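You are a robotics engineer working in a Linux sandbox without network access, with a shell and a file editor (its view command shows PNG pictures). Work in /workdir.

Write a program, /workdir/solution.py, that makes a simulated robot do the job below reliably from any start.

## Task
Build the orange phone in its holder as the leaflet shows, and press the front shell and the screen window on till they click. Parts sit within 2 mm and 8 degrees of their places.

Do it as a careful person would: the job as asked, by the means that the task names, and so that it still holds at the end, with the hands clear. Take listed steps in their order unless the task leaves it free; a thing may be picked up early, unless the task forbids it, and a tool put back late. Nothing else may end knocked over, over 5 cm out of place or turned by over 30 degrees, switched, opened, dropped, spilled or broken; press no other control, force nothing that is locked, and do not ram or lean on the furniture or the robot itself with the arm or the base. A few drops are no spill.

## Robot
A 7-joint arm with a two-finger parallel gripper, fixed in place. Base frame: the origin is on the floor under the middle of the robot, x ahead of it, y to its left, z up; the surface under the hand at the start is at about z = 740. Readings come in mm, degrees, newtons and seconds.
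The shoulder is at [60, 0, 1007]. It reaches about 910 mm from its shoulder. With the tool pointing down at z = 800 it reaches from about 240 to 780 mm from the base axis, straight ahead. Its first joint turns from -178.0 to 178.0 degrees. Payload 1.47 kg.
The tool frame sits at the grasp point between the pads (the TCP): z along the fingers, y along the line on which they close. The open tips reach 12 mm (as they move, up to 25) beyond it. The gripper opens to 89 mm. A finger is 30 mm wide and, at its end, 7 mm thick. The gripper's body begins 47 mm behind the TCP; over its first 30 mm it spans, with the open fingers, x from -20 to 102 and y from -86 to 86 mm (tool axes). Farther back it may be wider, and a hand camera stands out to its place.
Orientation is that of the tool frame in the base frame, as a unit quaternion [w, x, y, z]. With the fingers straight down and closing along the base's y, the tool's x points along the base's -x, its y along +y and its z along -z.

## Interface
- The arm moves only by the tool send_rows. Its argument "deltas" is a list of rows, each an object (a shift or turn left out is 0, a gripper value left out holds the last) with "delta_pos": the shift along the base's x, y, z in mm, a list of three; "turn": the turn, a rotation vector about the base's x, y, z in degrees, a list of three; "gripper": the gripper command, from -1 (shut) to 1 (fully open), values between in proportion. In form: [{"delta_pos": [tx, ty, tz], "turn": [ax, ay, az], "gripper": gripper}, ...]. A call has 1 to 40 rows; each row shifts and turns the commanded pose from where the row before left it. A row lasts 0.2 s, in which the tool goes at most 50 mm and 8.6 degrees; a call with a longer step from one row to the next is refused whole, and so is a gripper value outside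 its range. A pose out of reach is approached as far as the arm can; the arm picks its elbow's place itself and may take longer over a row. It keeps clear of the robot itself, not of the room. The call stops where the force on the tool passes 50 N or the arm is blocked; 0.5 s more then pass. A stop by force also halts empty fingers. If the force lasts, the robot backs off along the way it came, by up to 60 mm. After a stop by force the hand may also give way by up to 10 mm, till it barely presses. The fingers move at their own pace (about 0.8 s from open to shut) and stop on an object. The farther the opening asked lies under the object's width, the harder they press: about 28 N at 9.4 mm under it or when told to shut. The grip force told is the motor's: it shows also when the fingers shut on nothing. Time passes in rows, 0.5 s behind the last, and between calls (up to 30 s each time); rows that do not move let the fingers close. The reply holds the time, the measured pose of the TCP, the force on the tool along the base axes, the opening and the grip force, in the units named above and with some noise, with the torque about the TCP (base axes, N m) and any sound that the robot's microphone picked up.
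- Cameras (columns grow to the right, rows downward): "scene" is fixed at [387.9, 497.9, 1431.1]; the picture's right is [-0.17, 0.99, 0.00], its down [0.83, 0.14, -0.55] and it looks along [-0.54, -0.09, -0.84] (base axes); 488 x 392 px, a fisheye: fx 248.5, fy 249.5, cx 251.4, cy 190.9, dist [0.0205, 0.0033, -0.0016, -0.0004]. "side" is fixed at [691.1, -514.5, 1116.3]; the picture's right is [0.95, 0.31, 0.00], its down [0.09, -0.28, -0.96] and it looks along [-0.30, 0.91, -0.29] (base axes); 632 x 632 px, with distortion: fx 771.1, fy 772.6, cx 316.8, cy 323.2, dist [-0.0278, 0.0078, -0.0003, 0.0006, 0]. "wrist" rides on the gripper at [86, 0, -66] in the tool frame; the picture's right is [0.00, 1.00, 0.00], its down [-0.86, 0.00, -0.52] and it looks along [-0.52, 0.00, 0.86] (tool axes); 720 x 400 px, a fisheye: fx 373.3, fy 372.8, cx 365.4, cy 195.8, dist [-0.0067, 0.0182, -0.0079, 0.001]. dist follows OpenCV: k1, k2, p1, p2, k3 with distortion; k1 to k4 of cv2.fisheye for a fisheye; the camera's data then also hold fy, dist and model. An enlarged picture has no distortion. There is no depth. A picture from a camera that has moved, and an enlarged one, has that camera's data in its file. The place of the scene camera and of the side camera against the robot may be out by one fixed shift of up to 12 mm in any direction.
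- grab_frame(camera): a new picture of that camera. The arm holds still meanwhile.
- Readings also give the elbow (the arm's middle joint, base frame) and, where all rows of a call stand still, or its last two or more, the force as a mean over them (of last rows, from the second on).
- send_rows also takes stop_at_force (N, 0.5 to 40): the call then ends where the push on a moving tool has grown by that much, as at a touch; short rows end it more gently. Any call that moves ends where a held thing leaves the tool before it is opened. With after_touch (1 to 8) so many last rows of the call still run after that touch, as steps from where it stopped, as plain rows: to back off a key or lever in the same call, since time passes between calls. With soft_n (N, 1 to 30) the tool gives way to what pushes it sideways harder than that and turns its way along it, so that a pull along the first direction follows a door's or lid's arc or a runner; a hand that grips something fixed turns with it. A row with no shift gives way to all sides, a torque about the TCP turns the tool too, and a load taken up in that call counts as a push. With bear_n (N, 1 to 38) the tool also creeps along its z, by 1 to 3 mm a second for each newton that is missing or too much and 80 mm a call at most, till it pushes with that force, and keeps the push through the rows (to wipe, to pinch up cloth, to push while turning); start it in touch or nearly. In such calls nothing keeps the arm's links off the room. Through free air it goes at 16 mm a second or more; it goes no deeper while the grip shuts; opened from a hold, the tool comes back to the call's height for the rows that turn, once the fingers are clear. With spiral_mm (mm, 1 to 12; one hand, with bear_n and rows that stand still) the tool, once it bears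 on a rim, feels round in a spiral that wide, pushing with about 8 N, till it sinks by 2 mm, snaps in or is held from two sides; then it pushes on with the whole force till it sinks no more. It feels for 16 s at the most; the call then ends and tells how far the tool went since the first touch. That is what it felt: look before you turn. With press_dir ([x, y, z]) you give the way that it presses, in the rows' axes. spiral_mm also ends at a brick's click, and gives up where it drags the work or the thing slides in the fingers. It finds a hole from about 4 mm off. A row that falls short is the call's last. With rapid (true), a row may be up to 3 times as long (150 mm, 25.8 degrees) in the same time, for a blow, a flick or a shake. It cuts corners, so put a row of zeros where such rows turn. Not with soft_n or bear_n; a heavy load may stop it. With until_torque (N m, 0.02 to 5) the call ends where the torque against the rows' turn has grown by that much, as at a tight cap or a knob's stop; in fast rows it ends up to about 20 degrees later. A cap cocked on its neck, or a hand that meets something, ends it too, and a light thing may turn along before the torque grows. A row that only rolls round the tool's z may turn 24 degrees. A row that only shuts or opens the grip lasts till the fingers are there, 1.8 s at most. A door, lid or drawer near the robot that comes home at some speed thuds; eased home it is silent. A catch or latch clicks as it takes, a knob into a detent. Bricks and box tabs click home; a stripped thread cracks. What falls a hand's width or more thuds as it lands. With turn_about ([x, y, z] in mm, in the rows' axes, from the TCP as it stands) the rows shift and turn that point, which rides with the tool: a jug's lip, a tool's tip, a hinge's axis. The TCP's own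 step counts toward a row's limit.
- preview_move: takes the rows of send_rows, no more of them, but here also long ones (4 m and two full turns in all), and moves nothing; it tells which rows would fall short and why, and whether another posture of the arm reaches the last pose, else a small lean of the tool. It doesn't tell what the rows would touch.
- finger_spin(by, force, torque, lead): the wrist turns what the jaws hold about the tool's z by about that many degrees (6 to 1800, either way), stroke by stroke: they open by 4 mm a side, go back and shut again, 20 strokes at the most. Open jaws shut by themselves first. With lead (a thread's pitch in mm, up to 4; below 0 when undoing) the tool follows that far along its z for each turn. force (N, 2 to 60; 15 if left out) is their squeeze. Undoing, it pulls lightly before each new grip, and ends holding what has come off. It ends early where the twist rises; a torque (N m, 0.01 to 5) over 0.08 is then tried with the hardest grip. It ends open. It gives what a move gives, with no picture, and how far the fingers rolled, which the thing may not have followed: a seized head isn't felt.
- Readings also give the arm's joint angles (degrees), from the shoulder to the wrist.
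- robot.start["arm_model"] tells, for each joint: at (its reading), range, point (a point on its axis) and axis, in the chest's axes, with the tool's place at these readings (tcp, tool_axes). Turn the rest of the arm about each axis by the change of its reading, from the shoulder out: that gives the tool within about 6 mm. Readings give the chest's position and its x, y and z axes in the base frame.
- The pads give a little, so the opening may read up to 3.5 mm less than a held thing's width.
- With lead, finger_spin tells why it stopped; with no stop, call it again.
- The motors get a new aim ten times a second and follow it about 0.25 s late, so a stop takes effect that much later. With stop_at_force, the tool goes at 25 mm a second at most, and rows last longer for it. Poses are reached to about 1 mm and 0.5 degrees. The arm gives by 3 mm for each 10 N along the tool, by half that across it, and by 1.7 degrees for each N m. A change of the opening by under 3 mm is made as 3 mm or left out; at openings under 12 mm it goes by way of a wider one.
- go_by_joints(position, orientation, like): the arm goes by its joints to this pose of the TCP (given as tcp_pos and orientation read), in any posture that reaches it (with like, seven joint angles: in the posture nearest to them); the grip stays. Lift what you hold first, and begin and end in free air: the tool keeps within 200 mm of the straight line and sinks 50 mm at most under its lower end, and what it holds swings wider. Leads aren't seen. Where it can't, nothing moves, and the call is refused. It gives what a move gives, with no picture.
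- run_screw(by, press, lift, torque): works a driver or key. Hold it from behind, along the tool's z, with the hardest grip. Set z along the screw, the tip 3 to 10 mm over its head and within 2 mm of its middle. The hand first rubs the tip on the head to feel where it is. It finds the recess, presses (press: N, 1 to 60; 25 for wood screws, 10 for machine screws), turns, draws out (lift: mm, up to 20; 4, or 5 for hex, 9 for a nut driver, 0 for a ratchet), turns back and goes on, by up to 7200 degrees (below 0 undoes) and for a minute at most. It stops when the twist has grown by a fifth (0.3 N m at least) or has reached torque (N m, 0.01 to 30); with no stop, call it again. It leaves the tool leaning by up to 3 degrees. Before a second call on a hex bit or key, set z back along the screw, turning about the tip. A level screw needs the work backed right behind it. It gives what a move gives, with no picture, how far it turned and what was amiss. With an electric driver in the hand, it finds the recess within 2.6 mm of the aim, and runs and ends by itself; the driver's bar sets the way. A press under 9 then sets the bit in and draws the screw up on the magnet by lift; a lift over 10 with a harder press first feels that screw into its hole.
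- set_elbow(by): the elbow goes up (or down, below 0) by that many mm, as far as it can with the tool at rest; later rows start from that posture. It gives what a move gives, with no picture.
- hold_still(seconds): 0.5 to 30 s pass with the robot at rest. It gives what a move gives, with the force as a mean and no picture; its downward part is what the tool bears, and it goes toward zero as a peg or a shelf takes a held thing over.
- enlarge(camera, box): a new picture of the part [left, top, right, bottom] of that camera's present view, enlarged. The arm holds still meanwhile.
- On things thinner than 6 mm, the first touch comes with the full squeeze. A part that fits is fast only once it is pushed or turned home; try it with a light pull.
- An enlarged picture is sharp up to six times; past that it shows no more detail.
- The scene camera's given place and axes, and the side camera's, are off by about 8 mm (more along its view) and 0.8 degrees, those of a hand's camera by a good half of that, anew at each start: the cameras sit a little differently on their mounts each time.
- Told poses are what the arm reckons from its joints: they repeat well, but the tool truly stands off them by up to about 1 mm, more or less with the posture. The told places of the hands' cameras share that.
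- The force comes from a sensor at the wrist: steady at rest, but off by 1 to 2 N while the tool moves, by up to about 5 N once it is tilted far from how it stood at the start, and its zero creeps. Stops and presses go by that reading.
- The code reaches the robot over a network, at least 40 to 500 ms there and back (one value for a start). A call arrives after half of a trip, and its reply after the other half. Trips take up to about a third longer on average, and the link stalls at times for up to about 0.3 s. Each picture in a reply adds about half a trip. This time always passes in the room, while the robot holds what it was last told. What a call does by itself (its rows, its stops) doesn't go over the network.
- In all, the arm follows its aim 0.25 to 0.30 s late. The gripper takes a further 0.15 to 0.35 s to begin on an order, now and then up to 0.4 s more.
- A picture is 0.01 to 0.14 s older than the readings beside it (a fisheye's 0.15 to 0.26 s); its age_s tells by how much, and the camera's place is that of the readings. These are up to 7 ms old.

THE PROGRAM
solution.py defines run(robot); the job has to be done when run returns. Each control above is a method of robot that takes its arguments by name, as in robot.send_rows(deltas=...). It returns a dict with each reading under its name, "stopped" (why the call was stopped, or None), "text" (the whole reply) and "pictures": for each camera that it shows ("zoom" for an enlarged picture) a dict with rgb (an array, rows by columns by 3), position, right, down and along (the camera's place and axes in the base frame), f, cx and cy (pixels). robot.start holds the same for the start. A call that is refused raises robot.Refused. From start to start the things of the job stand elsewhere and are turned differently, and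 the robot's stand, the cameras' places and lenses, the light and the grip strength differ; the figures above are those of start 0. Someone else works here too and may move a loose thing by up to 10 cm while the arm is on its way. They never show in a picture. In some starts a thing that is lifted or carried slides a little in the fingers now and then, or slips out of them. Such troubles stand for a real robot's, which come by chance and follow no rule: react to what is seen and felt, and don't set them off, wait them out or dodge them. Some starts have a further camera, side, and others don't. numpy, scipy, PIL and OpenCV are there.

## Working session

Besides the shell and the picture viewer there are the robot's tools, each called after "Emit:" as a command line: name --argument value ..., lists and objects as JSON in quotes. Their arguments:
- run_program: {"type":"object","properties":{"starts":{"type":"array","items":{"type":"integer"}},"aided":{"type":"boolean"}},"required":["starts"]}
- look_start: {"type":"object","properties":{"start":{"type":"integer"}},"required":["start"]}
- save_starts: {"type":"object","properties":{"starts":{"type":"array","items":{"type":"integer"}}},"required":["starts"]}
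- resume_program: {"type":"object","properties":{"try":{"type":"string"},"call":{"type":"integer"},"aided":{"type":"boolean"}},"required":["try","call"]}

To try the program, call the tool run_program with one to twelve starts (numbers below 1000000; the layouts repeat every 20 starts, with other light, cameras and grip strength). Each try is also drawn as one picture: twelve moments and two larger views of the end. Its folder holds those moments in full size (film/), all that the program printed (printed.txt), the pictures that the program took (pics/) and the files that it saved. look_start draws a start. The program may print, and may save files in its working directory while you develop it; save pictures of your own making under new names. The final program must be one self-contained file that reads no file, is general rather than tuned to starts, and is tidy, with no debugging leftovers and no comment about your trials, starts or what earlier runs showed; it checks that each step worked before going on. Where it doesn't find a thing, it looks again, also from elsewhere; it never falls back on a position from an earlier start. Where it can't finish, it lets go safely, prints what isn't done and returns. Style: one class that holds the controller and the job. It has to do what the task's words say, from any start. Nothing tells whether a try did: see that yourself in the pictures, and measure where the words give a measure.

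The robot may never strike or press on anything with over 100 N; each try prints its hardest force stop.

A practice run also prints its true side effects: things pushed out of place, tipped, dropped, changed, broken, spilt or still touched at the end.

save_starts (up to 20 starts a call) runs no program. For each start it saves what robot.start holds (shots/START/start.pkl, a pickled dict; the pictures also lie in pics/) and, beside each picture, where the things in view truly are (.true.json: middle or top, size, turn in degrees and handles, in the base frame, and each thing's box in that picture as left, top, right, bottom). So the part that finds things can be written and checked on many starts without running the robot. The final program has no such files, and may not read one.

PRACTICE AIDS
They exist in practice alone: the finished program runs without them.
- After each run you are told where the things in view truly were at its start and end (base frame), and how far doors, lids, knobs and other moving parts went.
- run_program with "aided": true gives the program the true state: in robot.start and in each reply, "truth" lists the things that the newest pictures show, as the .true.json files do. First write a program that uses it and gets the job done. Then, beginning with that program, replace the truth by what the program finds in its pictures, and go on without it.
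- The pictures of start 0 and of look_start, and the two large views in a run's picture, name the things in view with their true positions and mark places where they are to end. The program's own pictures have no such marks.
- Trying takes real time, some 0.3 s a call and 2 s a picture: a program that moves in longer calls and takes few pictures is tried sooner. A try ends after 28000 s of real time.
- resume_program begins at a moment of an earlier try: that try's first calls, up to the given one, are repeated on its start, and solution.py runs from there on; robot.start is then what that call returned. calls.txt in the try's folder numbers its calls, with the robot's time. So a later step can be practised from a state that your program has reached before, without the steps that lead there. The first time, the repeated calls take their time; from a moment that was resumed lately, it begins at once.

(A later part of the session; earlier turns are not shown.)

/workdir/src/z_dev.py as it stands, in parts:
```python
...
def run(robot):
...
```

Emit:
run_program --starts '[60,61,63,64,66,68,70,72,74,75,77,79]' --aided true

```text
start 60: the program ran to its end; ended at 1616 s after 792 calls; force stops 0; side effects: none; picture: runs/024_start60/film.png
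truly, at the start (base frame, mm): rear housing middle [343.0, 436.0, 752.0], turned -47.0 degrees; phone cell middle [580.0, 249.0, 756.0], turned -44.0 degrees; ringer middle [626.0, 210.0, 756.0], turned -44.0 degrees; vibrator motor middle [491.0, 152.0, 756.0], turned -44.0 degrees; rear camera middle [534.0, 110.0, 756.0], turned -44.0 degrees; torch diode middle [456.0, 117.0, 756.0], turned -44.0 degrees; torch diode middle [499.0, 75.0, 756.0], turned -44.0 degrees; earphone connector middle [574.0, 66.0, 756.0], turned -44.0 degrees; aerial strip middle [547.0, 176.0, 756.0], turned -44.0 degrees; charging connector middle [540.0, 31.0, 756.0], turned -44.0 degrees; mouthpiece capsule middle [421.0, 81.0, 756.0], turned -44.0 degrees; main board middle [648.0, 138.0, 754.0], turned -44.0 degrees; phone screen middle [251.0, 350.0, 755.0], turned -47.0 degrees; earpiece middle [464.0, 39.0, 755.0], turned -44.0 degrees; call key strip middle [261.0, 232.0, 757.0], turned -47.0 degrees; number pad middle [195.0, 297.0, 757.0], turned -47.0 degrees
truly, at the end (base frame, mm): rear housing middle [462.0, 264.0, 756.0], turned -45.0 degrees; phone cell middle [452.0, 254.0, 755.0], turned -45.0 degrees; ringer middle [474.0, 292.0, 755.0], turned -46.0 degrees; vibrator motor middle [493.0, 272.0, 755.0], turned -45.0 degrees; rear camera middle [497.0, 295.0, 755.0], turned -45.0 degrees; torch diode middle [513.0, 298.0, 755.0], turned -45.0 degrees; torch diode middle [497.0, 314.0, 755.0], turned -45.0 degrees; earphone connector middle [483.0, 311.0, 755.0], turned -45.0 degrees; aerial strip middle [427.0, 230.0, 755.0], turned -45.0 degrees; charging connector middle [415.0, 226.0, 755.0], turned -45.0 degrees; mouthpiece capsule middle [427.0, 213.0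, 755.0], turned -42.0 degrees; main board middle [462.0, 264.0, 760.0], turned -45.0 degrees; phone screen middle [479.0, 282.0, 762.0], turned -45.0 degrees; earpiece middle [503.0, 306.0, 762.0], turned -45.0 degrees; call key strip middle [452.0, 255.0, 763.0], turned -45.0 degrees; number pad middle [431.0, 234.0, 763.0], turned -45.0 degrees
FAIL call ke:3/9 window:1/3 | fitted 17

start 61: the program ran to its end; ended at 1989 s after 916 calls; force stops 1, the hardest at 50 N; side effects: none; picture: runs/024_start61/film.png
truly, at the start (base frame, mm): rear housing middle [343.0, 446.0, 752.0], turned -44.0 degrees; phone cell middle [601.0, 242.0, 756.0], turned -47.0 degrees; ringer middle [645.0, 201.0, 756.0], turned -47.0 degrees; vibrator motor middle [508.0, 148.0, 756.0], turned -47.0 degrees; rear camera middle [549.0, 104.0, 756.0], turned -47.0 degrees; torch diode middle [471.0, 114.0, 756.0], turned -47.0 degrees; torch diode middle [513.0, 70.0, 756.0], turned -47.0 degrees; earphone connector middle [587.0, 58.0, 756.0], turned -47.0 degrees; aerial strip middle [565.0, 169.0, 756.0], turned -47.0 degrees; charging connector middle [552.0, 25.0, 756.0], turned -47.0 degrees; mouthpiece capsule middle [435.0, 79.0, 756.0], turned -47.0 degrees; main board middle [664.0, 128.0, 754.0], turned -47.0 degrees; phone screen middle [256.0, 355.0, 755.0], turned -44.0 degrees; earpiece middle [476.0, 36.0, 755.0], turned -47.0 degrees; call key strip middle [271.0, 238.0, 757.0], turned -44.0 degrees; number pad middle [203.0, 300.0, 757.0], turned -44.0 degrees
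truly, at the end (base frame, mm): rear housing middle [463.0, 264.0, 756.0], turned -45.0 degrees; phone cell middle [452.0, 254.0, 755.0], turned -45.0 degrees; ringer middle [474.0, 292.0, 755.0], turned -48.0 degrees; vibrator motor middle [493.0, 272.0, 755.0], turned -45.0 degrees; rear camera middle [498.0, 296.0, 755.0], turned -45.0 degrees; torch diode middle [498.0, 314.0, 755.0], turned -45.0 degrees; torch diode middle [513.0, 299.0, 755.0], turned -45.0 degrees; earphone connector middle [483.0, 311.0, 755.0], turned -45.0 degrees; aerial strip middle [428.0, 229.0, 755.0], turned -45.0 degrees; charging connector middle [415.0, 227.0, 755.0], turned -46.0 degrees; mouthpiece capsule middle [428.0, 214.0, 755.0], turned -48.0 degrees; main board middle [463.0, 264.0, 760.0], turned -45.0 degrees; phone screen middle [479.0, 282.0, 762.0], turned -45.0 degrees; earpiece middle [504.0, 306.0, 762.0], turned -45.0 degrees; call key strip middle [452.0, 254.0, 763.0], turned -45.0 degrees; number pad middle [432.0, 233.0, 763.0], turned -45.0 degrees
board:1/12 call ke:2/12 FAIL window:3/1 | fitted 17

start 63: the program ran to its end; ended at 1344 s after 678 calls; force stops 0; side effects: none; picture: runs/024_start63/film.png
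truly, at the start (base frame, mm): rear housing middle [519.0, 483.0, 752.0], turned -45.0 degrees; phone cell middle [769.0, 294.0, 756.0], turned -47.0 degrees; ringer middle [813.0, 253.0, 756.0], turned -47.0 degrees; vibrator motor middle [676.0, 200.0, 756.0], turned -47.0 degrees; rear camera middle [717.0, 157.0, 756.0], turned -47.0 degrees; torch diode middle [640.0, 166.0, 756.0], turned -47.0 degrees; torch diode middle [681.0, 122.0, 756.0], turned -47.0 degrees; earphone connector middle [756.0, 110.0, 756.0], turned -47.0 degrees; aerial strip middle [733.0, 221.0, 756.0], turned -47.0 degrees; charging connector middle [721.0, 77.0, 756.0], turned -47.0 degrees; mouthpiece capsule middle [604.0, 131.0, 756.0], turned -47.0 degrees; main board middle [833.0, 180.0, 754.0], turned -47.0 degrees; phone screen middle [430.0, 393.0, 755.0], turned -45.0 degrees; earpiece middle [645.0, 88.0, 755.0], turned -47.0 degrees; call key strip middle [444.0, 276.0, 757.0], turned -45.0 degrees; number pad middle [376.0, 338.0, 757.0], turned -45.0 degrees
truly, at the end (base frame, mm): rear housing middle [639.0, 299.0, 756.0], turned -45.0 degrees; phone cell middle [630.0, 289.0, 755.0], turned -45.0 degrees; ringer middle [650.0, 328.0, 755.0], turned -47.0 degrees; vibrator motor middle [669.0, 307.0, 755.0], turned -45.0 degrees; rear camera middle [674.0, 331.0, 755.0], turned -45.0 degrees; torch diode middle [674.0, 350.0, 755.0], turned -45.0 degrees; torch diode middle [689.0, 334.0, 755.0], turned -44.0 degrees; earphone connector middle [659.0, 347.0, 755.0], turned -45.0 degrees; aerial strip middle [604.0, 265.0, 755.0], turned -45.0 degrees; charging connector middle [591.0, 262.0, 755.0], turned -44.0 degrees; mouthpiece capsule middle [604.0,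 249.0, 755.0], turned -48.0 degrees; main board middle [639.0, 300.0, 760.0], turned -45.0 degrees; phone screen middle [656.0, 317.0, 762.0], turned -45.0 degrees; earpiece middle [680.0, 341.0, 762.0], turned -45.0 degrees; call key strip middle [629.0, 290.0, 764.0], turned -45.0 degrees; number pad middle [608.0, 269.0, 763.0], turned -45.0 degrees
earpiec:2/2 shell:1/5 | fitted 18

start 64: the program ran to its end; ended at 1462 s after 619 calls; force stops 0; side effects: none; picture: runs/024_start64/film.png
truly, at the start (base frame, mm): rear housing middle [514.0, 128.0, 752.0], turned -92.0 degrees; phone cell middle [538.0, -200.0, 756.0], turned -85.0 degrees; ringer middle [548.0, -260.0, 756.0], turned -85.0 degrees; vibrator motor middle [407.0, -216.0, 756.0], turned -85.0 degrees; rear camera middle [412.0, -275.0, 756.0], turned -85.0 degrees; torch diode middle [357.0, -220.0, 756.0], turned -85.0 degrees; torch diode middle [363.0, -280.0, 756.0], turned -85.0 degrees; earphone connector middle [414.0, -336.0, 756.0], turned -85.0 degrees; aerial strip middle [465.0, -235.0, 756.0], turned -85.0 degrees; charging connector middle [366.0, -340.0, 756.0], turned -85.0 degrees; mouthpiece capsule middle [308.0, -224.0, 756.0], turned -85.0 degrees; main board middle [517.0, -329.0, 754.0], turned -85.0 degrees; phone screen middle [388.0, 132.0, 755.0], turned -92.0 degrees; earpiece middle [313.0, -284.0, 755.0], turned -85.0 degrees; call key strip middle [311.0, 43.0, 757.0], turned -92.0 degrees; number pad middle [311.0, 135.0, 757.0], turned -92.0 degrees
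truly, at the end (base frame, mm): rear housing middle [464.0, -90.0, 756.0], turned -90.0 degrees; phone cell middle [450.0, -90.0, 755.0], turned -90.0 degrees; ringer middle [493.0, -78.0, 755.0], turned -86.0 degrees; vibrator motor middle [492.0, -106.0, 755.0], turned -90.0 degrees; rear camera middle [512.0, -92.0, 755.0], turned -90.0 degrees; torch diode middle [524.0, -79.0, 755.0], turned -90.0 degrees; torch diode middle [524.0, -101.0, 755.0], turned -90.0 degrees; earphone connector middle [512.0, -71.0, 755.0], turned -90.0 degrees; aerial strip middle [416.0, -90.0, 755.0], turned -90.0 degrees; charging connector middle [404.0, -83.0, 755.0], turned -90.0 degrees; mouthpiece capsule middle [404.0, -101.0, 755.0], turned -83.0 degrees; main board middle [464.0, -90.0, 760.0], turned -90.0 degrees; phone screen middle [489.0, -91.0, 762.0], turned -90.0 degrees; earpiece middle [523.0, -90.0, 762.0], turned -89.0 degrees; call key strip middle [450.0, -90.0, 763.0], turned -91.0 degrees; number pad middle [421.0, -90.0, 763.0], turned -90.0 degrees
housing:1/3 window:1/4 | fitted 18

start 66: the program ran to its end; ended at 1293 s after 612 calls; force stops 0; side effects: none; picture: runs/024_start66/film.png
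truly, at the start (base frame, mm): rear housing middle [513.0, 36.0, 752.0], turned -88.0 degrees; phone cell middle [547.0, -281.0, 756.0], turned -91.0 degrees; ringer middle [551.0, -341.0, 756.0], turned -91.0 degrees; vibrator motor middle [415.0, -283.0, 756.0], turned -91.0 degrees; rear camera middle [415.0, -343.0, 756.0], turned -91.0 degrees; torch diode middle [365.0, -283.0, 756.0], turned -91.0 degrees; torch diode middle [365.0, -343.0, 756.0], turned -91.0 degrees; earphone connector middle [410.0, -403.0, 756.0], turned -91.0 degrees; aerial strip middle [471.0, -308.0, 756.0], turned -91.0 degrees; charging connector middle [362.0, -403.0, 756.0], turned -91.0 degrees; mouthpiece capsule middle [315.0, -282.0, 756.0], turned -91.0 degrees; main board middle [514.0, -406.0, 754.0], turned -91.0 degrees; phone screen middle [387.0, 31.0, 755.0], turned -88.0 degrees; earpiece middle [315.0, -342.0, 755.0], turned -91.0 degrees; call key strip middle [317.0, -64.0, 757.0], turned -88.0 degrees; number pad middle [310.0, 28.0, 757.0], turned -88.0 degrees
truly, at the end (base frame, mm): rear housing middle [464.0, -190.0, 756.0], turned -90.0 degrees; phone cell middle [450.0, -189.0, 755.0], turned -90.0 degrees; ringer middle [492.0, -177.0, 755.0], turned -91.0 degrees; vibrator motor middle [491.0, -205.0, 755.0], turned -90.0 degrees; rear camera middle [511.0, -192.0, 755.0], turned -90.0 degrees; torch diode middle [524.0, -178.0, 755.0], turned -89.0 degrees; torch diode middle [524.0, -200.0, 755.0], turned -90.0 degrees; earphone connector middle [511.0, -170.0, 755.0], turned -90.0 degrees; aerial strip middle [415.0, -189.0, 755.0], turned -90.0 degrees; charging connector middle [388.0, -414.0, 749.0], turned -95.0 degrees; mouthpiece capsule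 middle [325.0, -289.0, 750.0], turned -89.0 degrees; main board middle [463.0, -189.0, 760.0], turned -90.0 degrees; phone screen middle [487.0, -189.0, 762.0], turned -90.0 degrees; earpiece middle [335.0, -346.0, 748.0], turned -89.0 degrees; call key strip middle [449.0, -189.0, 763.0], turned -90.0 degrees; number pad middle [420.0, -189.0, 763.0], turned -90.0 degrees
FAIL mouthpi:1/0 FAIL chargin:0/0 FAIL earpiec:0/0 | fitted 15

start 68: the program ran to its end; ended at 1400 s after 654 calls; force stops 0; side effects: none; picture: runs/024_start68/film.png
truly, at the start (base frame, mm): rear housing middle [506.0, 114.0, 752.0], turned -89.0 degrees; phone cell middle [556.0, -191.0, 756.0], turned -90.0 degrees; ringer middle [560.0, -251.0, 756.0], turned -90.0 degrees; vibrator motor middle [424.0, -195.0, 756.0], turned -90.0 degrees; rear camera middle [424.0, -255.0, 756.0], turned -90.0 degrees; torch diode middle [374.0, -195.0, 756.0], turned -90.0 degrees; torch diode middle [374.0, -255.0, 756.0], turned -90.0 degrees; earphone connector middle [420.0, -315.0, 756.0], turned -90.0 degrees; aerial strip middle [480.0, -219.0, 756.0], turned -90.0 degrees; charging connector middle [372.0, -315.0, 756.0], turned -90.0 degrees; mouthpiece capsule middle [324.0, -195.0, 756.0], turned -90.0 degrees; main board middle [524.0, -317.0, 754.0], turned -90.0 degrees; phone screen middle [380.0, 112.0, 755.0], turned -89.0 degrees; earpiece middle [324.0, -255.0, 755.0], turned -90.0 degrees; call key strip middle [308.0, 19.0, 757.0], turned -89.0 degrees; number pad middle [303.0, 111.0, 757.0], turned -89.0 degrees
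truly, at the end (base frame, mm): rear housing middle [464.0, -89.0, 756.0], turned -90.0 degrees; phone cell middle [449.0, -89.0, 755.0], turned -90.0 degrees; ringer middle [491.0, -78.0, 755.0], turned -102.0 degrees; vibrator motor middle [491.0, -106.0, 755.0], turned -90.0 degrees; rear camera middle [511.0, -91.0, 755.0], turned -90.0 degrees; torch diode middle [523.0, -100.0, 755.0], turned -90.0 degrees; torch diode middle [523.0, -78.0, 755.0], turned -90.0 degrees; earphone connector middle [511.0, -70.0, 755.0], turned -90.0 degrees; aerial strip middle [415.0, -89.0, 755.0], turned -90.0 degrees; charging connector middle [403.0, -83.0, 755.0], turned -90.0 degrees; mouthpiece capsule middle [403.0, -100.0, 755.0], turned -90.0 degrees; main board middle [463.0, -90.0, 760.0], turned -90.0 degrees; phone screen middle [488.0, -90.0, 762.0], turned -90.0 degrees; earpiece middle [521.0, -89.0, 762.0], turned -90.0 degrees; call key strip middle [449.0, -90.0, 763.0], turned -90.0 degrees; number pad middle [420.0, -90.0, 763.0], turned -90.0 degrees
board:1/3 window:1/5 | fitted 18

start 70: the program ran to its end; ended at 1603 s after 737 calls; force stops 0; side effects: none; picture: runs/024_start70/film.png
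truly, at the start (base frame, mm): rear housing middle [524.0, 483.0, 752.0], turned -47.0 degrees; phone cell middle [782.0, 282.0, 756.0], turned -45.0 degrees; ringer middle [827.0, 243.0, 756.0], turned -45.0 degrees; vibrator motor middle [691.0, 187.0, 756.0], turned -45.0 degrees; rear camera middle [734.0, 144.0, 756.0], turned -45.0 degrees; torch diode middle [656.0, 151.0, 756.0], turned -45.0 degrees; torch diode middle [698.0, 109.0, 756.0], turned -45.0 degrees; earphone connector middle [773.0, 99.0, 756.0], turned -45.0 degrees; aerial strip middle [748.0, 209.0, 756.0], turned -45.0 degrees; charging connector middle [739.0, 65.0, 756.0], turned -45.0 degrees; main board middle [848.0, 171.0, 754.0], turned -45.0 degrees; phone screen middle [431.0, 397.0, 755.0], turned -47.0 degrees; earpiece middle [663.0, 74.0, 755.0], turned -45.0 degrees; call key strip middle [439.0, 279.0, 757.0], turned -47.0 degrees; number pad middle [375.0, 345.0, 757.0], turned -47.0 degrees; front shell middle [586.0, 415.0, 751.0], turned -47.0 degrees
truly, at the end (base frame, mm): rear housing middle [639.0, 300.0, 756.0], turned -45.0 degrees; phone cell middle [629.0, 289.0, 755.0], turned -45.0 degrees; ringer middle [650.0, 328.0, 755.0], turned -45.0 degrees; vibrator motor middle [669.0, 308.0, 755.0], turned -45.0 degrees; rear camera middle [673.0, 332.0, 755.0], turned -45.0 degrees; torch diode middle [673.0, 350.0, 755.0], turned -45.0 degrees; torch diode middle [689.0, 334.0, 755.0], turned -45.0 degrees; earphone connector middle [659.0, 347.0, 755.0], turned -45.0 degrees; aerial strip middle [604.0, 265.0, 755.0], turned -45.0 degrees; charging connector middle [591.0, 262.0, 755.0], turned -45.0 degrees; main board middle [639.0, 300.0, 760.0], turned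 -45.0 degrees; phone screen middle [656.0, 317.0, 762.0], turned -45.0 degrees; earpiece middle [680.0, 342.0, 762.0], turned -44.0 degrees; call key strip middle [629.0, 290.0, 763.0], turned -45.0 degrees; number pad middle [609.0, 269.0, 763.0], turned -45.0 degrees; front shell middle [639.0, 300.0, 762.0], turned -45.0 degrees
shell:1/6 | fitted 17

start 72: the program ran to its end; ended at 1623 s after 757 calls; force stops 0; side effects: none; picture: runs/024_start72/film.png
truly, at the start (base frame, mm): rear housing middle [426.0, 519.0, 752.0], turned -46.0 degrees; phone cell middle [676.0, 304.0, 756.0], turned -47.0 degrees; ringer middle [720.0, 263.0, 756.0], turned -47.0 degrees; vibrator motor middle [583.0, 211.0, 756.0], turned -47.0 degrees; rear camera middle [624.0, 167.0, 756.0], turned -47.0 degrees; torch diode middle [547.0, 176.0, 756.0], turned -47.0 degrees; torch diode middle [588.0, 133.0, 756.0], turned -47.0 degrees; earphone connector middle [662.0, 121.0, 756.0], turned -47.0 degrees; aerial strip middle [640.0, 232.0, 756.0], turned -47.0 degrees; charging connector middle [628.0, 88.0, 756.0], turned -47.0 degrees; mouthpiece capsule middle [510.0, 142.0, 756.0], turned -47.0 degrees; main board middle [739.0, 191.0, 754.0], turned -47.0 degrees; phone screen middle [336.0, 431.0, 755.0], turned -46.0 degrees; earpiece middle [551.0, 98.0, 755.0], turned -47.0 degrees; call key strip middle [347.0, 314.0, 757.0], turned -46.0 degrees; number pad middle [281.0, 377.0, 757.0], turned -46.0 degrees
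truly, at the end (base frame, mm): rear housing middle [533.0, 335.0, 756.0], turned -45.0 degrees; phone cell middle [523.0, 325.0, 755.0], turned -45.0 degrees; ringer middle [544.0, 364.0, 755.0], turned -48.0 degrees; vibrator motor middle [563.0, 343.0, 755.0], turned -45.0 degrees; rear camera middle [567.0, 367.0, 755.0], turned -45.0 degrees; torch diode middle [567.0, 385.0, 755.0], turned -45.0 degrees; torch diode middle [583.0, 369.0, 755.0], turned -45.0 degrees; earphone connector middle [553.0, 382.0, 755.0], turned -45.0 degrees; aerial strip middle [498.0, 300.0, 755.0], turned -45.0 degrees; charging connector middle [485.0, 297.0, 755.0], turned -45.0 degrees; mouthpiece capsule middle [498.0, 284.0, 755.0], turned -44.0 degrees; main board middle [532.0, 335.0, 760.0], turned -45.0 degrees; phone screen middle [549.0, 352.0, 762.0], turned -45.0 degrees; earpiece middle [573.0, 376.0, 762.0], turned -45.0 degrees; call key strip middle [523.0, 326.0, 764.0], turned -45.0 degrees; number pad middle [502.0, 304.0, 763.0], turned -45.0 degrees
FAIL call ke:3/4 window:1/6 | fitted 17

start 74: the program ran to its end; ended at 1626 s after 712 calls; force stops 1, the hardest at 50 N; side effects: none; picture: runs/024_start74/film.png
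truly, at the start (base frame, mm): rear housing middle [435.0, 418.0, 752.0], turned -44.0 degrees; phone cell middle [700.0, 215.0, 756.0], turned -50.0 degrees; ringer middle [742.0, 172.0, 756.0], turned -50.0 degrees; vibrator motor middle [601.0, 128.0, 756.0], turned -50.0 degrees; rear camera middle [640.0, 82.0, 756.0], turned -50.0 degrees; torch diode middle [563.0, 96.0, 756.0], turned -50.0 degrees; torch diode middle [601.0, 50.0, 756.0], turned -50.0 degrees; earphone connector middle [675.0, 33.0, 756.0], turned -50.0 degrees; aerial strip middle [660.0, 145.0, 756.0], turned -50.0 degrees; charging connector middle [638.0, 2.0, 756.0], turned -50.0 degrees; mouthpiece capsule middle [524.0, 64.0, 756.0], turned -50.0 degrees; main board middle [756.0, 98.0, 754.0], turned -50.0 degrees; phone screen middle [347.0, 328.0, 755.0], turned -44.0 degrees; earpiece middle [563.0, 18.0, 755.0], turned -50.0 degrees; call key strip middle [362.0, 210.0, 757.0], turned -44.0 degrees; number pad middle [294.0, 272.0, 757.0], turned -44.0 degrees
truly, at the end (base frame, mm): rear housing middle [569.0, 229.0, 756.0], turned -45.0 degrees; phone cell middle [559.0, 219.0, 755.0], turned -46.0 degrees; ringer middle [581.0, 257.0, 755.0], turned -50.0 degrees; vibrator motor middle [600.0, 237.0, 755.0], turned -43.0 degrees; rear camera middle [604.0, 261.0, 755.0], turned -45.0 degrees; torch diode middle [604.0, 279.0, 755.0], turned -45.0 degrees; torch diode middle [619.0, 264.0, 755.0], turned -45.0 degrees; earphone connector middle [590.0, 276.0, 755.0], turned -45.0 degrees; aerial strip middle [534.0, 195.0, 755.0], turned -44.0 degrees; charging connector middle [521.0, 192.0, 755.0], turned -46.0 degrees; mouthpiece capsule middle [534.0, 179.0,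 755.0], turned -63.0 degrees; main board middle [569.0, 229.0, 760.0], turned -45.0 degrees; phone screen middle [586.0, 246.0, 762.0], turned -45.0 degrees; earpiece middle [610.0, 270.0, 762.0], turned -45.0 degrees; call key strip middle [559.0, 219.0, 764.0], turned -45.0 degrees; number pad middle [538.0, 198.0, 763.0], turned -45.0 degrees
shell:1/7 | fitted 17

start 75: the program ran to its end; ended at 1560 s after 709 calls; force stops 0; side effects: none; picture: runs/024_start75/film.png
truly, at the start (base frame, mm): rear housing middle [453.0, 339.0, 752.0], turned -51.0 degrees; phone cell middle [705.0, 136.0, 756.0], turned -46.0 degrees; ringer middle [750.0, 96.0, 756.0], turned -46.0 degrees; vibrator motor middle [614.0, 41.0, 756.0], turned -46.0 degrees; rear camera middle [656.0, -2.0, 756.0], turned -46.0 degrees; torch diode middle [578.0, 6.0, 756.0], turned -46.0 degrees; torch diode middle [620.0, -37.0, 756.0], turned -46.0 degrees; earphone connector middle [695.0, -48.0, 756.0], turned -46.0 degrees; aerial strip middle [671.0, 63.0, 756.0], turned -46.0 degrees; charging connector middle [661.0, -81.0, 756.0], turned -46.0 degrees; mouthpiece capsule middle [542.0, -29.0, 756.0], turned -46.0 degrees; main board middle [771.0, 24.0, 754.0], turned -46.0 degrees; phone screen middle [355.0, 260.0, 755.0], turned -51.0 degrees; earpiece middle [584.0, -72.0, 755.0], turned -46.0 degrees; call key strip middle [355.0, 142.0, 757.0], turned -51.0 degrees; number pad middle [295.0, 212.0, 757.0], turned -51.0 degrees
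truly, at the end (base frame, mm): rear housing middle [568.0, 159.0, 756.0], turned -45.0 degrees; phone cell middle [558.0, 149.0, 755.0], turned -45.0 degrees; ringer middle [580.0, 187.0, 755.0], turned -47.0 degrees; vibrator motor middle [599.0, 166.0, 755.0], turned -45.0 degrees; rear camera middle [603.0, 190.0, 755.0], turned -45.0 degrees; torch diode middle [619.0, 193.0, 755.0], turned -45.0 degrees; torch diode middle [603.0, 209.0, 755.0], turned -45.0 degrees; earphone connector middle [589.0, 205.0, 755.0], turned -45.0 degrees; aerial strip middle [534.0, 124.0, 755.0], turned -46.0 degrees; charging connector middle [520.0, 121.0, 755.0], turned -45.0 degrees; mouthpiece capsule middle [534.0, 108.0, 755.0], turned -45.0 degrees; main board middle [568.0, 159.0, 760.0], turned -45.0 degrees; phone screen middle [585.0, 176.0, 762.0], turned -45.0 degrees; earpiece middle [609.0, 200.0, 762.0], turned -45.0 degrees; call key strip middle [558.0, 149.0, 764.0], turned -45.0 degrees; number pad middle [537.0, 128.0, 763.0], turned -45.0 degrees
call ke:1/4 shell:1/4 | fitted 18

start 77: the program ran to its end; ended at 1659 s after 816 calls; force stops 0; side effects: none; picture: runs/024_start77/film.png
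truly, at the start (base frame, mm): rear housing middle [424.0, 383.0, 752.0], turned -45.0 degrees; phone cell middle [681.0, 169.0, 756.0], turned -47.0 degrees; ringer middle [724.0, 128.0, 756.0], turned -47.0 degrees; vibrator motor middle [587.0, 77.0, 756.0], turned -47.0 degrees; rear camera middle [628.0, 33.0, 756.0], turned -47.0 degrees; torch diode middle [550.0, 43.0, 756.0], turned -47.0 degrees; torch diode middle [591.0, -1.0, 756.0], turned -47.0 degrees; earphone connector middle [666.0, -14.0, 756.0], turned -47.0 degrees; aerial strip middle [644.0, 97.0, 756.0], turned -47.0 degrees; charging connector middle [630.0, -47.0, 756.0], turned -47.0 degrees; mouthpiece capsule middle [514.0, 8.0, 756.0], turned -47.0 degrees; main board middle [743.0, 55.0, 754.0], turned -47.0 degrees; phone screen middle [334.0, 293.0, 755.0], turned -45.0 degrees; earpiece middle [554.0, -35.0, 755.0], turned -47.0 degrees; call key strip middle [347.0, 176.0, 757.0], turned -45.0 degrees; number pad middle [280.0, 239.0, 757.0], turned -45.0 degrees
truly, at the end (base frame, mm): 
LOST FAIL earphon:1/0 FAIL call ke:3/6 shell:1/4 | fitted 16

start 79: the program ran to its end; ended at 1554 s after 783 calls; force stops 0; side effects: none; picture: runs/024_start79/film.png
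truly, at the start (base frame, mm): rear housing middle [303.0, 496.0, 752.0], turned -44.0 degrees; phone cell middle [563.0, 270.0, 756.0], turned -45.0 degrees; ringer middle [608.0, 230.0, 756.0], turned -45.0 degrees; vibrator motor middle [472.0, 174.0, 756.0], turned -45.0 degrees; rear camera middle [515.0, 131.0, 756.0], turned -45.0 degrees; torch diode middle [437.0, 138.0, 756.0], turned -45.0 degrees; torch diode middle [479.0, 96.0, 756.0], turned -45.0 degrees; earphone connector middle [554.0, 86.0, 756.0], turned -45.0 degrees; aerial strip middle [529.0, 196.0, 756.0], turned -45.0 degrees; charging connector middle [520.0, 52.0, 756.0], turned -45.0 degrees; mouthpiece capsule middle [402.0, 103.0, 756.0], turned -45.0 degrees; main board middle [629.0, 158.0, 754.0], turned -45.0 degrees; phone screen middle [216.0, 404.0, 755.0], turned -44.0 degrees; earpiece middle [444.0, 61.0, 755.0], turned -45.0 degrees; call key strip middle [232.0, 287.0, 757.0], turned -44.0 degrees; number pad middle [163.0, 349.0, 757.0], turned -44.0 degrees
truly, at the end (base frame, mm): rear housing middle [427.0, 300.0, 756.0], turned -45.0 degrees; phone cell middle [417.0, 290.0, 755.0], turned -45.0 degrees; ringer middle [439.0, 328.0, 755.0], turned -48.0 degrees; vibrator motor middle [458.0, 307.0, 755.0], turned -45.0 degrees; rear camera middle [462.0, 331.0, 755.0], turned -45.0 degrees; torch diode middle [462.0, 349.0, 755.0], turned -44.0 degrees; torch diode middle [477.0, 334.0, 755.0], turned -45.0 degrees; earphone connector middle [448.0, 347.0, 755.0], turned -45.0 degrees; aerial strip middle [393.0, 265.0, 755.0], turned -45.0 degrees; charging connector middle [380.0, 262.0, 755.0], turned -45.0 degrees; mouthpiece capsule middle [392.0, 249.0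, 755.0], turned -46.0 degrees; main board middle [428.0, 299.0, 760.0], turned -45.0 degrees; phone screen middle [445.0, 317.0, 762.0], turned -45.0 degrees; earpiece middle [469.0, 340.0, 762.0], turned -45.0 degrees; call key strip middle [417.0, 289.0, 763.0], turned -45.0 degrees; number pad middle [397.0, 268.0, 763.0], turned -45.0 degrees
board:1/3 FAIL call ke:3/2 shell:1/4 window:1/5 | fitted 17
```

```bash
cd /workdir; cat > sm2.py <<'E'
# only the attempts that were not clean
import subprocess,sys,re
out=subprocess.run([sys.executable,'sm.py']+sys.argv[1:],capture_output=True,text=True).stdout
part=None
for l in out.splitlines():
    if not l.startswith(' '): part=l; continue
    if part=='None': continue
    if l.endswith(' ok') and 'RUB' not in l and ' x' not in l and '!' not in l and 'PF' not in l and ' S1' not in l and len(re.findall(r' [TF]\[',l))<3: continue
    print(part[:7],re.sub(r'\| #','|',l.strip()).replace('proud ','p').replace('   ',' '))
E
sed -i 's/r\[:260\]/r[:420]/' sm.py; python sm2.py 024; for s in 70 74; do grep -E "^=>|Not done" runs/024_start$s/log.txt | cut -c1-40 | tr '\n' ';'; echo; done
```

```text
housing 64 PT(1.7,10,0.5) T[-0.2 0.6 2.7] T[0.5 -0.9 0.0] T[0.1 -0.2 -0.3] |27 f1.00 (0.1 0.3 0) p-0.17 ok
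earphon 77 PT(3.3,30,0.8) !LOST S2 x S1 x S5 x x x
camera 77 x S1 PT(2.3,25,-0.2) F[0.2 -0.5 0.9] |109 f0.70 (0.0 -0.2 -0) p-0.60 ok
mouthpi 66 !LOST PF x S1 x x S5 x x x x
chargin 66 x S1 x x S5 x x
board 61 PT(-1.4,10,-2.0) T[0.3 0.6 2.2] T[0.1 1.4 1.8] T[-0.3 1.7 1.6] T[0.5 1.9 2.0] T[0.4 1.8 1.5] T[0.7 1.4 2.5] T[0.3 1.9 2.8] T[0.3 3.3 2.5] T[0.2 0.3 5.8] T[-0.6 -0.4 3.4] T[0.5 -0.2 2.6] T[0.4 1.0 2.5] |224 f0.51 (0.4 -2.0 -0) p2.71 RUB |227 f0.64 (-0.1 0.7 0) p0.25 ok
board 68 PT(-1.4,10,-0.8) T[-0.1 0.6 -0.0] T[0.2 0.7 -0.2] T[0.2 0.4 -0.3] |187 f0.57 (0.1 -0.1 0) p-0.08 ok
board 75 PT(-1.3,10,-1.2) T[0.3 -0.4 2.8] T[-0.1 0.0 1.9] |187 f0.51 (0.5 -2.9 -1) p2.10 RUB |190 f0.65 (-0.4 0.6 0) p-0.26 ok
board 79 PT(-1.5,10,-0.7) T[-0.9 -0.1 0.7] T[-0.8 0.0 0.9] T[-0.2 0.0 -0.2] |189 f0.61 (-0.0 0.4 -0) p-0.43 ok
earpiec 63 PT(1.6,25,-0.5) F[-0.0 -0.6 0.4] |194 f0.99 (0.5 -0.3 1) p-1.64 NO
earpiec 66 S5 x x x x
earpiec 74 PT(1.2,25,0.2) F[0.5 -0.3 0.6] |193 f0.94 (1.8 0.1 -3) p-0.18 RUB |196 f0.94 (0.0 -1.1 -2) p-0.24 ok
call ke 60 PT(3.8,20,-0.1) T[-0.1 0.6 0.8] W[0.0 0.9 0.8] F[-0.1 0.0 1.0] W[0.5 0.5 0.9] F[0.3 0.1 1.2] W[0.1 0.7 1.2] F[0.1 0.0 1.0] W[0.1 1.0 -0.3] |248 f0.61 (0.8 -3.1 -0) p0.25 RUB |251 f0.66 (0.3 -2.5 0) p-0.00 RUB |254 f0.58 (-0.0 -2.1 0) p0.17 RUB |257 f0.61 (0.0 -1.9 0) p0.27 RUB NO
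call ke 60 PT(3.1,20,0.0) T[0.2 0.2 1.2] W[0.2 0.9 1.1] F[0.3 -0.3 -0.1] |273 f0.59 (0.2 -2.2 0) p0.17 RUB |276 f0.62 (0.1 -1.9 0) p0.27 RUB |279 f0.65 (0.0 -2.1 0) p0.18 RUB |282 f0.58 (0.1 -2.1 0) p-0.01 RUB NO
call ke 60 PT(3.7,20,0.0) T[-0.0 0.3 1.2] W[-0.1 0.7 1.2] T[-0.2 0.9 1.6] W[0.0 1.1 1.5] F[0.3 0.3 0.3] |301 f0.59 (0.5 -2.6 0) p0.16 RUB |304 f0.60 (0.2 -2.3 0) p0.17 RUB |307 f0.64 (-0.1 -2.7 0) p-0.05 RUB |310 f0.59 (-0.1 -2.2 0) p0.26 RUB NO
call ke 61 PT(3.6,20,-0.3) T[0.3 -0.3 2.1] W[0.3 0.3 1.9] T[-0.1 -0.2 1.9] W[0.3 0.3 1.6] T[0.1 -0.3 1.8] W[0.3 0.5 1.6] T[-0.2 0.1 1.6] W[-0.0 0.2 1.6] F[0.3 -0.3 0.3] |298 f0.61 (0.1 -3.1 -0) p0.40 RUB |301 f0.61 (0.1 -1.9 0) p0.51 RUB |304 f0.59 (0.1 -2.7 0) p0.37 RUB |307 f0.59 (0.1 -2.1 0) p0.51 RUB NO
call ke 61 PT(3.5,20,0.0) T[-0.1 -0.2 1.9] W[-0.1 -0.0 1.8] T[0.2 -0.2 1.8] W[-0.1 0.7 1.9] T[0.7 0.2 1.8] W[0.5 0.7 1.8] T[0.1 0.1 1.7] W[0.2 1.0 1.7] T[-0.1 0.3 2.0] W[-0.1 0.8 1.9] T[0.1 -0.1 1.8] W[0.1 0.3 1.7] T[-0.2 0.6 1.6] W[-0.3 0.5 0.3] |338 f0.60 (0.1 -0.4 0) p0.64 ok
call ke 63 PT(3.8,20,0.7) F[0.3 0.1 0.6] |252 f0.65 (0.7 -1.9 0) p0.78 RUB |255 f0.70 (0.4 -1.8 0) p0.69 RUB |258 f0.57 (-0.1 -1.2 0) p0.71 ok
call ke 70 PT(3.8,20,1.2) F[0.2 0.3 0.9] W[0.0 0.3 0.8] |247 f0.49 (-0.0 -1.8 0) p1.13 RUB |250 f0.52 (0.2 -1.2 0) p1.07 RUB |253 f0.52 (0.1 -0.7 0) p1.34 RUB |256 f0.51 (0.0 -1.4 0) p1.19 RUB NO
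call ke 70 x S1 x x S5 x x x x
call ke 72 PT(3.7,20,0.3) F[-0.4 0.3 1.0] W[-0.4 0.8 1.0] F[-0.1 -0.2 0.9] W[-0.4 0.0 -0.4] |242 f0.56 (0.3 -3.0 0) p-0.13 RUB |245 f0.57 (0.1 -1.7 -0) p-0.09 RUB |248 f0.57 (-0.0 -1.8 -0) p-0.12 RUB |251 f0.57 (-0.2 -2.2 -0) p-0.32 RUB NO
call ke 72 PT(3.5,20,0.0) T[-0.0 -0.1 0.9] W[-0.1 0.4 0.9] |264 f0.56 (-0.0 -1.3 0) p1.45 RUB |267 f0.59 (-0.0 -0.8 0) p1.56 RUB |270 f0.56 (-0.1 -0.9 0) p1.52 RUB |273 f0.60 (-0.3 -1.0 0) p1.22 RUB NO
call ke 72 PT(3.4,20,0.0) F[0.3 -0.1 0.7] W[0.2 0.2 0.7] |286 f0.53 (0.3 -0.6 -0) p1.52 RUB |289 f0.52 (0.3 -1.0 -0) p1.34 RUB |292 f0.56 (0.1 -0.9 -0) p1.21 RUB |295 f0.63 (0.1 -0.8 -0) p1.21 RUB NO
call ke 74 PT(3.3,20,-0.2) F[0.2 0.2 0.9] W[0.0 0.4 0.8] |242 f0.62 (0.0 -1.5 -0) p1.24 RUB |245 f0.45 (-0.6 -1.1 -0) p1.42 RUB |248 f0.43 (-0.2 -1.3 -0) p1.39 RUB |251 f0.48 (-0.7 -1.0 -0) p1.24 RUB NO
call ke 74 x S1 x x S5 x x x x
call ke 75 PT(3.4,20,-0.1) T[0.0 0.2 1.1] W[-0.3 0.7 1.0] F[0.4 0.6 0.9] W[0.5 1.0 0.9] F[0.2 0.0 1.1] W[0.4 1.2 0.8] F[-0.1 0.7 0.6] |258 f0.54 (0.4 -0.9 0) p1.04 RUB |261 f0.54 (-0.4 -1.0 0) p0.96 ok
call ke 77 PT(3.8,20,0.1) T[-0.1 0.2 0.5] |258 f0.54 (-0.3 -1.1 -0) p1.53 RUB |261 f0.53 (-0.6 -0.4 -0) p1.68 RUB |264 f0.53 (-0.2 -1.1 -0) p1.39 RUB |267 f0.54 (-0.0 -1.1 0) p1.42 RUB NO
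call ke 77 PT(3.4,20,0.0) F[-0.1 -0.3 -0.1] |280 f0.53 (-0.1 -0.7 0) p1.32 RUB |283 f0.53 (-0.1 -1.1 0) p1.50 RUB |286 f0.52 (-0.1 -0.8 0) p1.31 RUB |289 f0.52 (-0.1 -0.8 0) p1.66 RUB NO
call ke 77 PT(3.7,20,0.0) T[-0.2 0.0 1.7] W[-0.1 0.1 1.3] T[0.2 0.3 1.1] W[0.2 0.6 1.0] T[0.2 0.1 1.1] W[0.1 0.6 1.1] T[0.0 0.2 1.3] W[0.3 0.4 1.0] |311 f0.44 (-0.0 -1.4 -0) p3.49 RUB |314 f0.40 (0.2 -1.1 0) p3.68 RUB |317 f0.48 (0.2 -1.3 0) p3.50 RUB |320 f0.44 (0.2 -1.2 0) p3.68 RUB NO
call ke 79 PT(3.9,20,-0.4) T[0.4 0.1 1.2] W[0.3 0.4 1.2] |249 f0.48 (-0.2 -1.4 -0) p1.79 RUB |252 f0.48 (-0.2 -1.0 0) p1.45 RUB |255 f0.56 (-0.6 -1.1 -0) p1.18 RUB |258 f0.47 (-0.3 -1.1 0) p1.66 RUB NO
call ke 79 PF PT(2.8,20,0.0) T[0.1 -0.3 1.1] W[-0.1 -0.2 0.9] |277 f0.56 (-0.6 -1.6 0) p1.46 RUB |280 f0.49 (-0.5 -0.6 -0) p1.34 RUB |283 f0.46 (0.1 -0.9 -0) p1.49 RUB |286 f0.43 (-0.0 -1.3 0) p1.30 RUB NO
shell 63 PT(3.3,10,-0.1) T[-0.2 0.3 4.0] T[-0.2 -0.1 3.7] T[-0.1 0.2 3.6] T[0.1 0.4 3.5] T[-0.1 0.2 3.6] |290 f0.40 (1.3 -0.9 0) p3.34 RUB |293 f0.46 (-1.9 0.5 -1) p3.15 RUB |296 f0.46 (-0.6 0.2 -1) p3.45 RUB |299 f0.46 (-0.1 0.3 -0) p3.46 RUB |302 f0.47 (-0.4 0.1 -1) p3.48 RUB |305 f0.48 (-0.1 -0.0 -0) p0.66 SNAP@28.5 p-0.44 ok
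shell 70 PT(3.3,10,-0.2) T[-0.2 0.2 4.1] T[0.2 0.5 4.4] T[0.1 -0.1 4.6] T[0.4 0.4 4.3] T[0.3 -0.3 4.5] T[-0.1 0.2 4.6] |316 f0.43 (0.9 -0.1 1) p3.94 RUB |319 f0.43 (0.5 0.4 1) p3.81 RUB |322 f0.43 (0.4 0.3 1) p2.90 RUB |325 f0.47 (-0.2 0.0 -0) p1.16 SNAP@29.3 p-0.14 ok
shell 74 PT(3.1,10,-0.2) T[-0.1 0.1 4.1] T[-0.1 0.7 3.8] T[0.0 -0.3 3.9] T[0.5 0.5 3.9] T[0.6 -0.0 4.0] T[0.4 0.1 3.8] T[0.1 -0.1 1.2] |315 f0.54 (-0.3 0.2 -0) p0.88 SNAP@33.5 !FORCE p-0.12 ok
shell 75 PT(3.3,10,-0.5) T[-0.1 0.2 3.9] T[-0.5 0.1 4.1] T[0.3 -0.1 4.7] T[0.4 0.4 1.1] |289 f0.52 (0.3 -0.5 -0) p1.04 SNAP@26.2 p-1.11 ok
shell 77 PT(2.9,10,-0.7) T[0.4 0.2 6.3] T[-0.1 -0.2 6.2] T[-0.0 0.1 6.1] T[-0.3 -0.3 6.1] |348 f0.39 (-1.9 -0.2 -1) p6.27 RUB |351 f0.41 (-1.4 -0.0 -2) p6.16 RUB |354 f0.46 (-0.2 -0.9 -0) p1.51 SNAP@35.4 p0.34 ok
shell 79 PT(2.9,10,-0.2) T[-0.3 0.1 4.8] T[-0.2 0.2 4.3] T[0.2 -0.1 4.4] T[0.2 -0.2 4.4] |314 f0.41 (-1.4 -1.1 -1) p4.17 RUB |317 f0.45 (-0.6 0.6 -1) p4.41 RUB |320 f0.44 (-0.5 0.3 -1) p4.41 RUB |323 f0.45 (-0.5 0.3 -1) p4.23 RUB |326 f0.48 (-0.2 -0.1 0) p1.23 SNAP@29.0 p0.33 ok
window 60 PT(-1.9,-0,-0.3) T[0.2 0.5 3.3] T[0.5 0.2 3.0] T[0.0 -0.2 3.2] |354 f0.83 (-0.2 -1.6 -0) p1.74 SNAP@20.2 p0.54 ok
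window 61 PT(-2.1,-0,-1.2) T[0.1 -0.1 4.0] |370 f0.82 (-0.1 -1.7 -0) p2.25 SNAP@25.4 p1.22 RUB |373 f0.64 (-3.2 -1.8 -0) p0.95 p0.96 RUB |376 f0.62 (-3.2 -1.8 -0) p1.01 p0.99 RUB |379 f0.62 (-3.2 -1.8 -0) p1.03 p1.09 RUB |382 f0.62 (-3.2 -1.8 -0) p0.87 p0.77 RUB |385 f0.64 (-3.2 -1.8 -0) p1.01 !FORCE p0.96 RUB NO
window 61 PF PF
window 64 PT(-1.6,0,-0.6) T[0.5 -0.2 2.9] T[0.3 0.3 3.1] T[0.0 0.6 2.8] T[-0.1 0.3 3.1] |288 f0.74 (-0.0 -1.7 -0) p1.84 SNAP@13.8 p0.74 ok
window 68 PT(-1.8,0,0.6) T[-0.5 0.4 2.7] T[0.4 0.0 2.8] T[0.3 0.2 2.9] T[-0.2 0.5 2.8] T[-0.2 0.1 2.6] |298 f0.65 (-0.2 -1.7 0) p1.20 SNAP@25.2 p-0.00 ok
window 72 PT(-2.2,-0,-1.5) T[0.4 0.3 3.7] T[-0.2 0.3 3.4] T[-0.0 0.5 3.4] T[-0.2 0.3 3.5] T[0.0 0.3 3.6] T[0.1 0.1 3.5] |347 f0.91 (-0.1 -1.6 0) p1.52 SNAP@17.7 p0.42 ok
window 75 PT(-2.5,-0,0.5) T[0.2 0.1 3.6] |305 f0.54 (-0.5 -1.4 -3) p1.45 p1.35 RUB |308 f0.67 (-0.3 -1.7 -2) p1.30 p1.47 RUB |311 f0.68 (-0.3 -1.6 -1) p1.04 SNAP@0.2 p-0.14 ok
window 79 PT(-2.4,0,-0.4) T[-0.5 0.3 3.9] T[-0.3 -0.1 3.5] T[-0.2 0.5 3.8] T[0.3 0.3 3.8] T[0.1 0.1 3.8] |358 f0.76 (-0.0 -1.7 0) p1.67 SNAP@16.4 p0.37 ok
=> housing True off [-0.16 0.37] picks 1;=> cell True off [-0.15 -0.52] picks 1 t;=> motor True off [-0.06 0.20] picks 1 t;=> ringer True off [-0.30 -0.11] picks 1;=> earphone connector True off [-0.20 0.;=> camera True off [-0.29 -0.27] picks 1;=> left diode True off [0.12 0.01] picks;=> right diode True off [-0.20 -0.22] pi;=> mouthpiece True off [0.61 -0.27] pick;=> charging connector True off [0.09 0.2;=> aerial True off [0.13 0.17] picks 1 t;=> board True off [-0.35 0.08] picks 1 t;=> earpiece True off [-0.14 -0.56] picks;=> screen True off [0.52 -0.52] picks 1 ;=> number pad True off [0.34 0.21] picks;=> call keys False off  picks 1 touches ;=> shell True off [-0.25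 0.04] picks 1 t;=> window True off [-0.23 -1.72] picks 1;
=> housing True off [0.32 0.20] picks 1 ;=> cell True off [-0.22 0.01] picks 1 to;=> motor True off [0.12 0.42] picks 1 to;=> ringer True off [0.34 0.25] picks 1 t;=> earphone connector True off [0.28 0.3;=> camera True off [-0.28 0.36] picks 1 ;=> left diode True off [0.37 -0.11] pick;=> right diode True off [0.14 -0.18] pic;=> mouthpiece True off [0.52 -0.50] pick;=> charging connector True off [0.24 -0.;=> aerial True off [-0.18 -0.12] picks 1;=> board True off [0.50 0.26] picks 1 to;=> earpiece True off [0.02 -1.05] picks ;=> screen True off [0.68 0.03] picks 1 t;=> number pad True off [0.11 -0.03] pick;=> call keys False off  picks 1 touches ;=> shell True off [-0.26 0.16] picks 1 t;=> window True off [-0.29 -1.64] picks 1;
```

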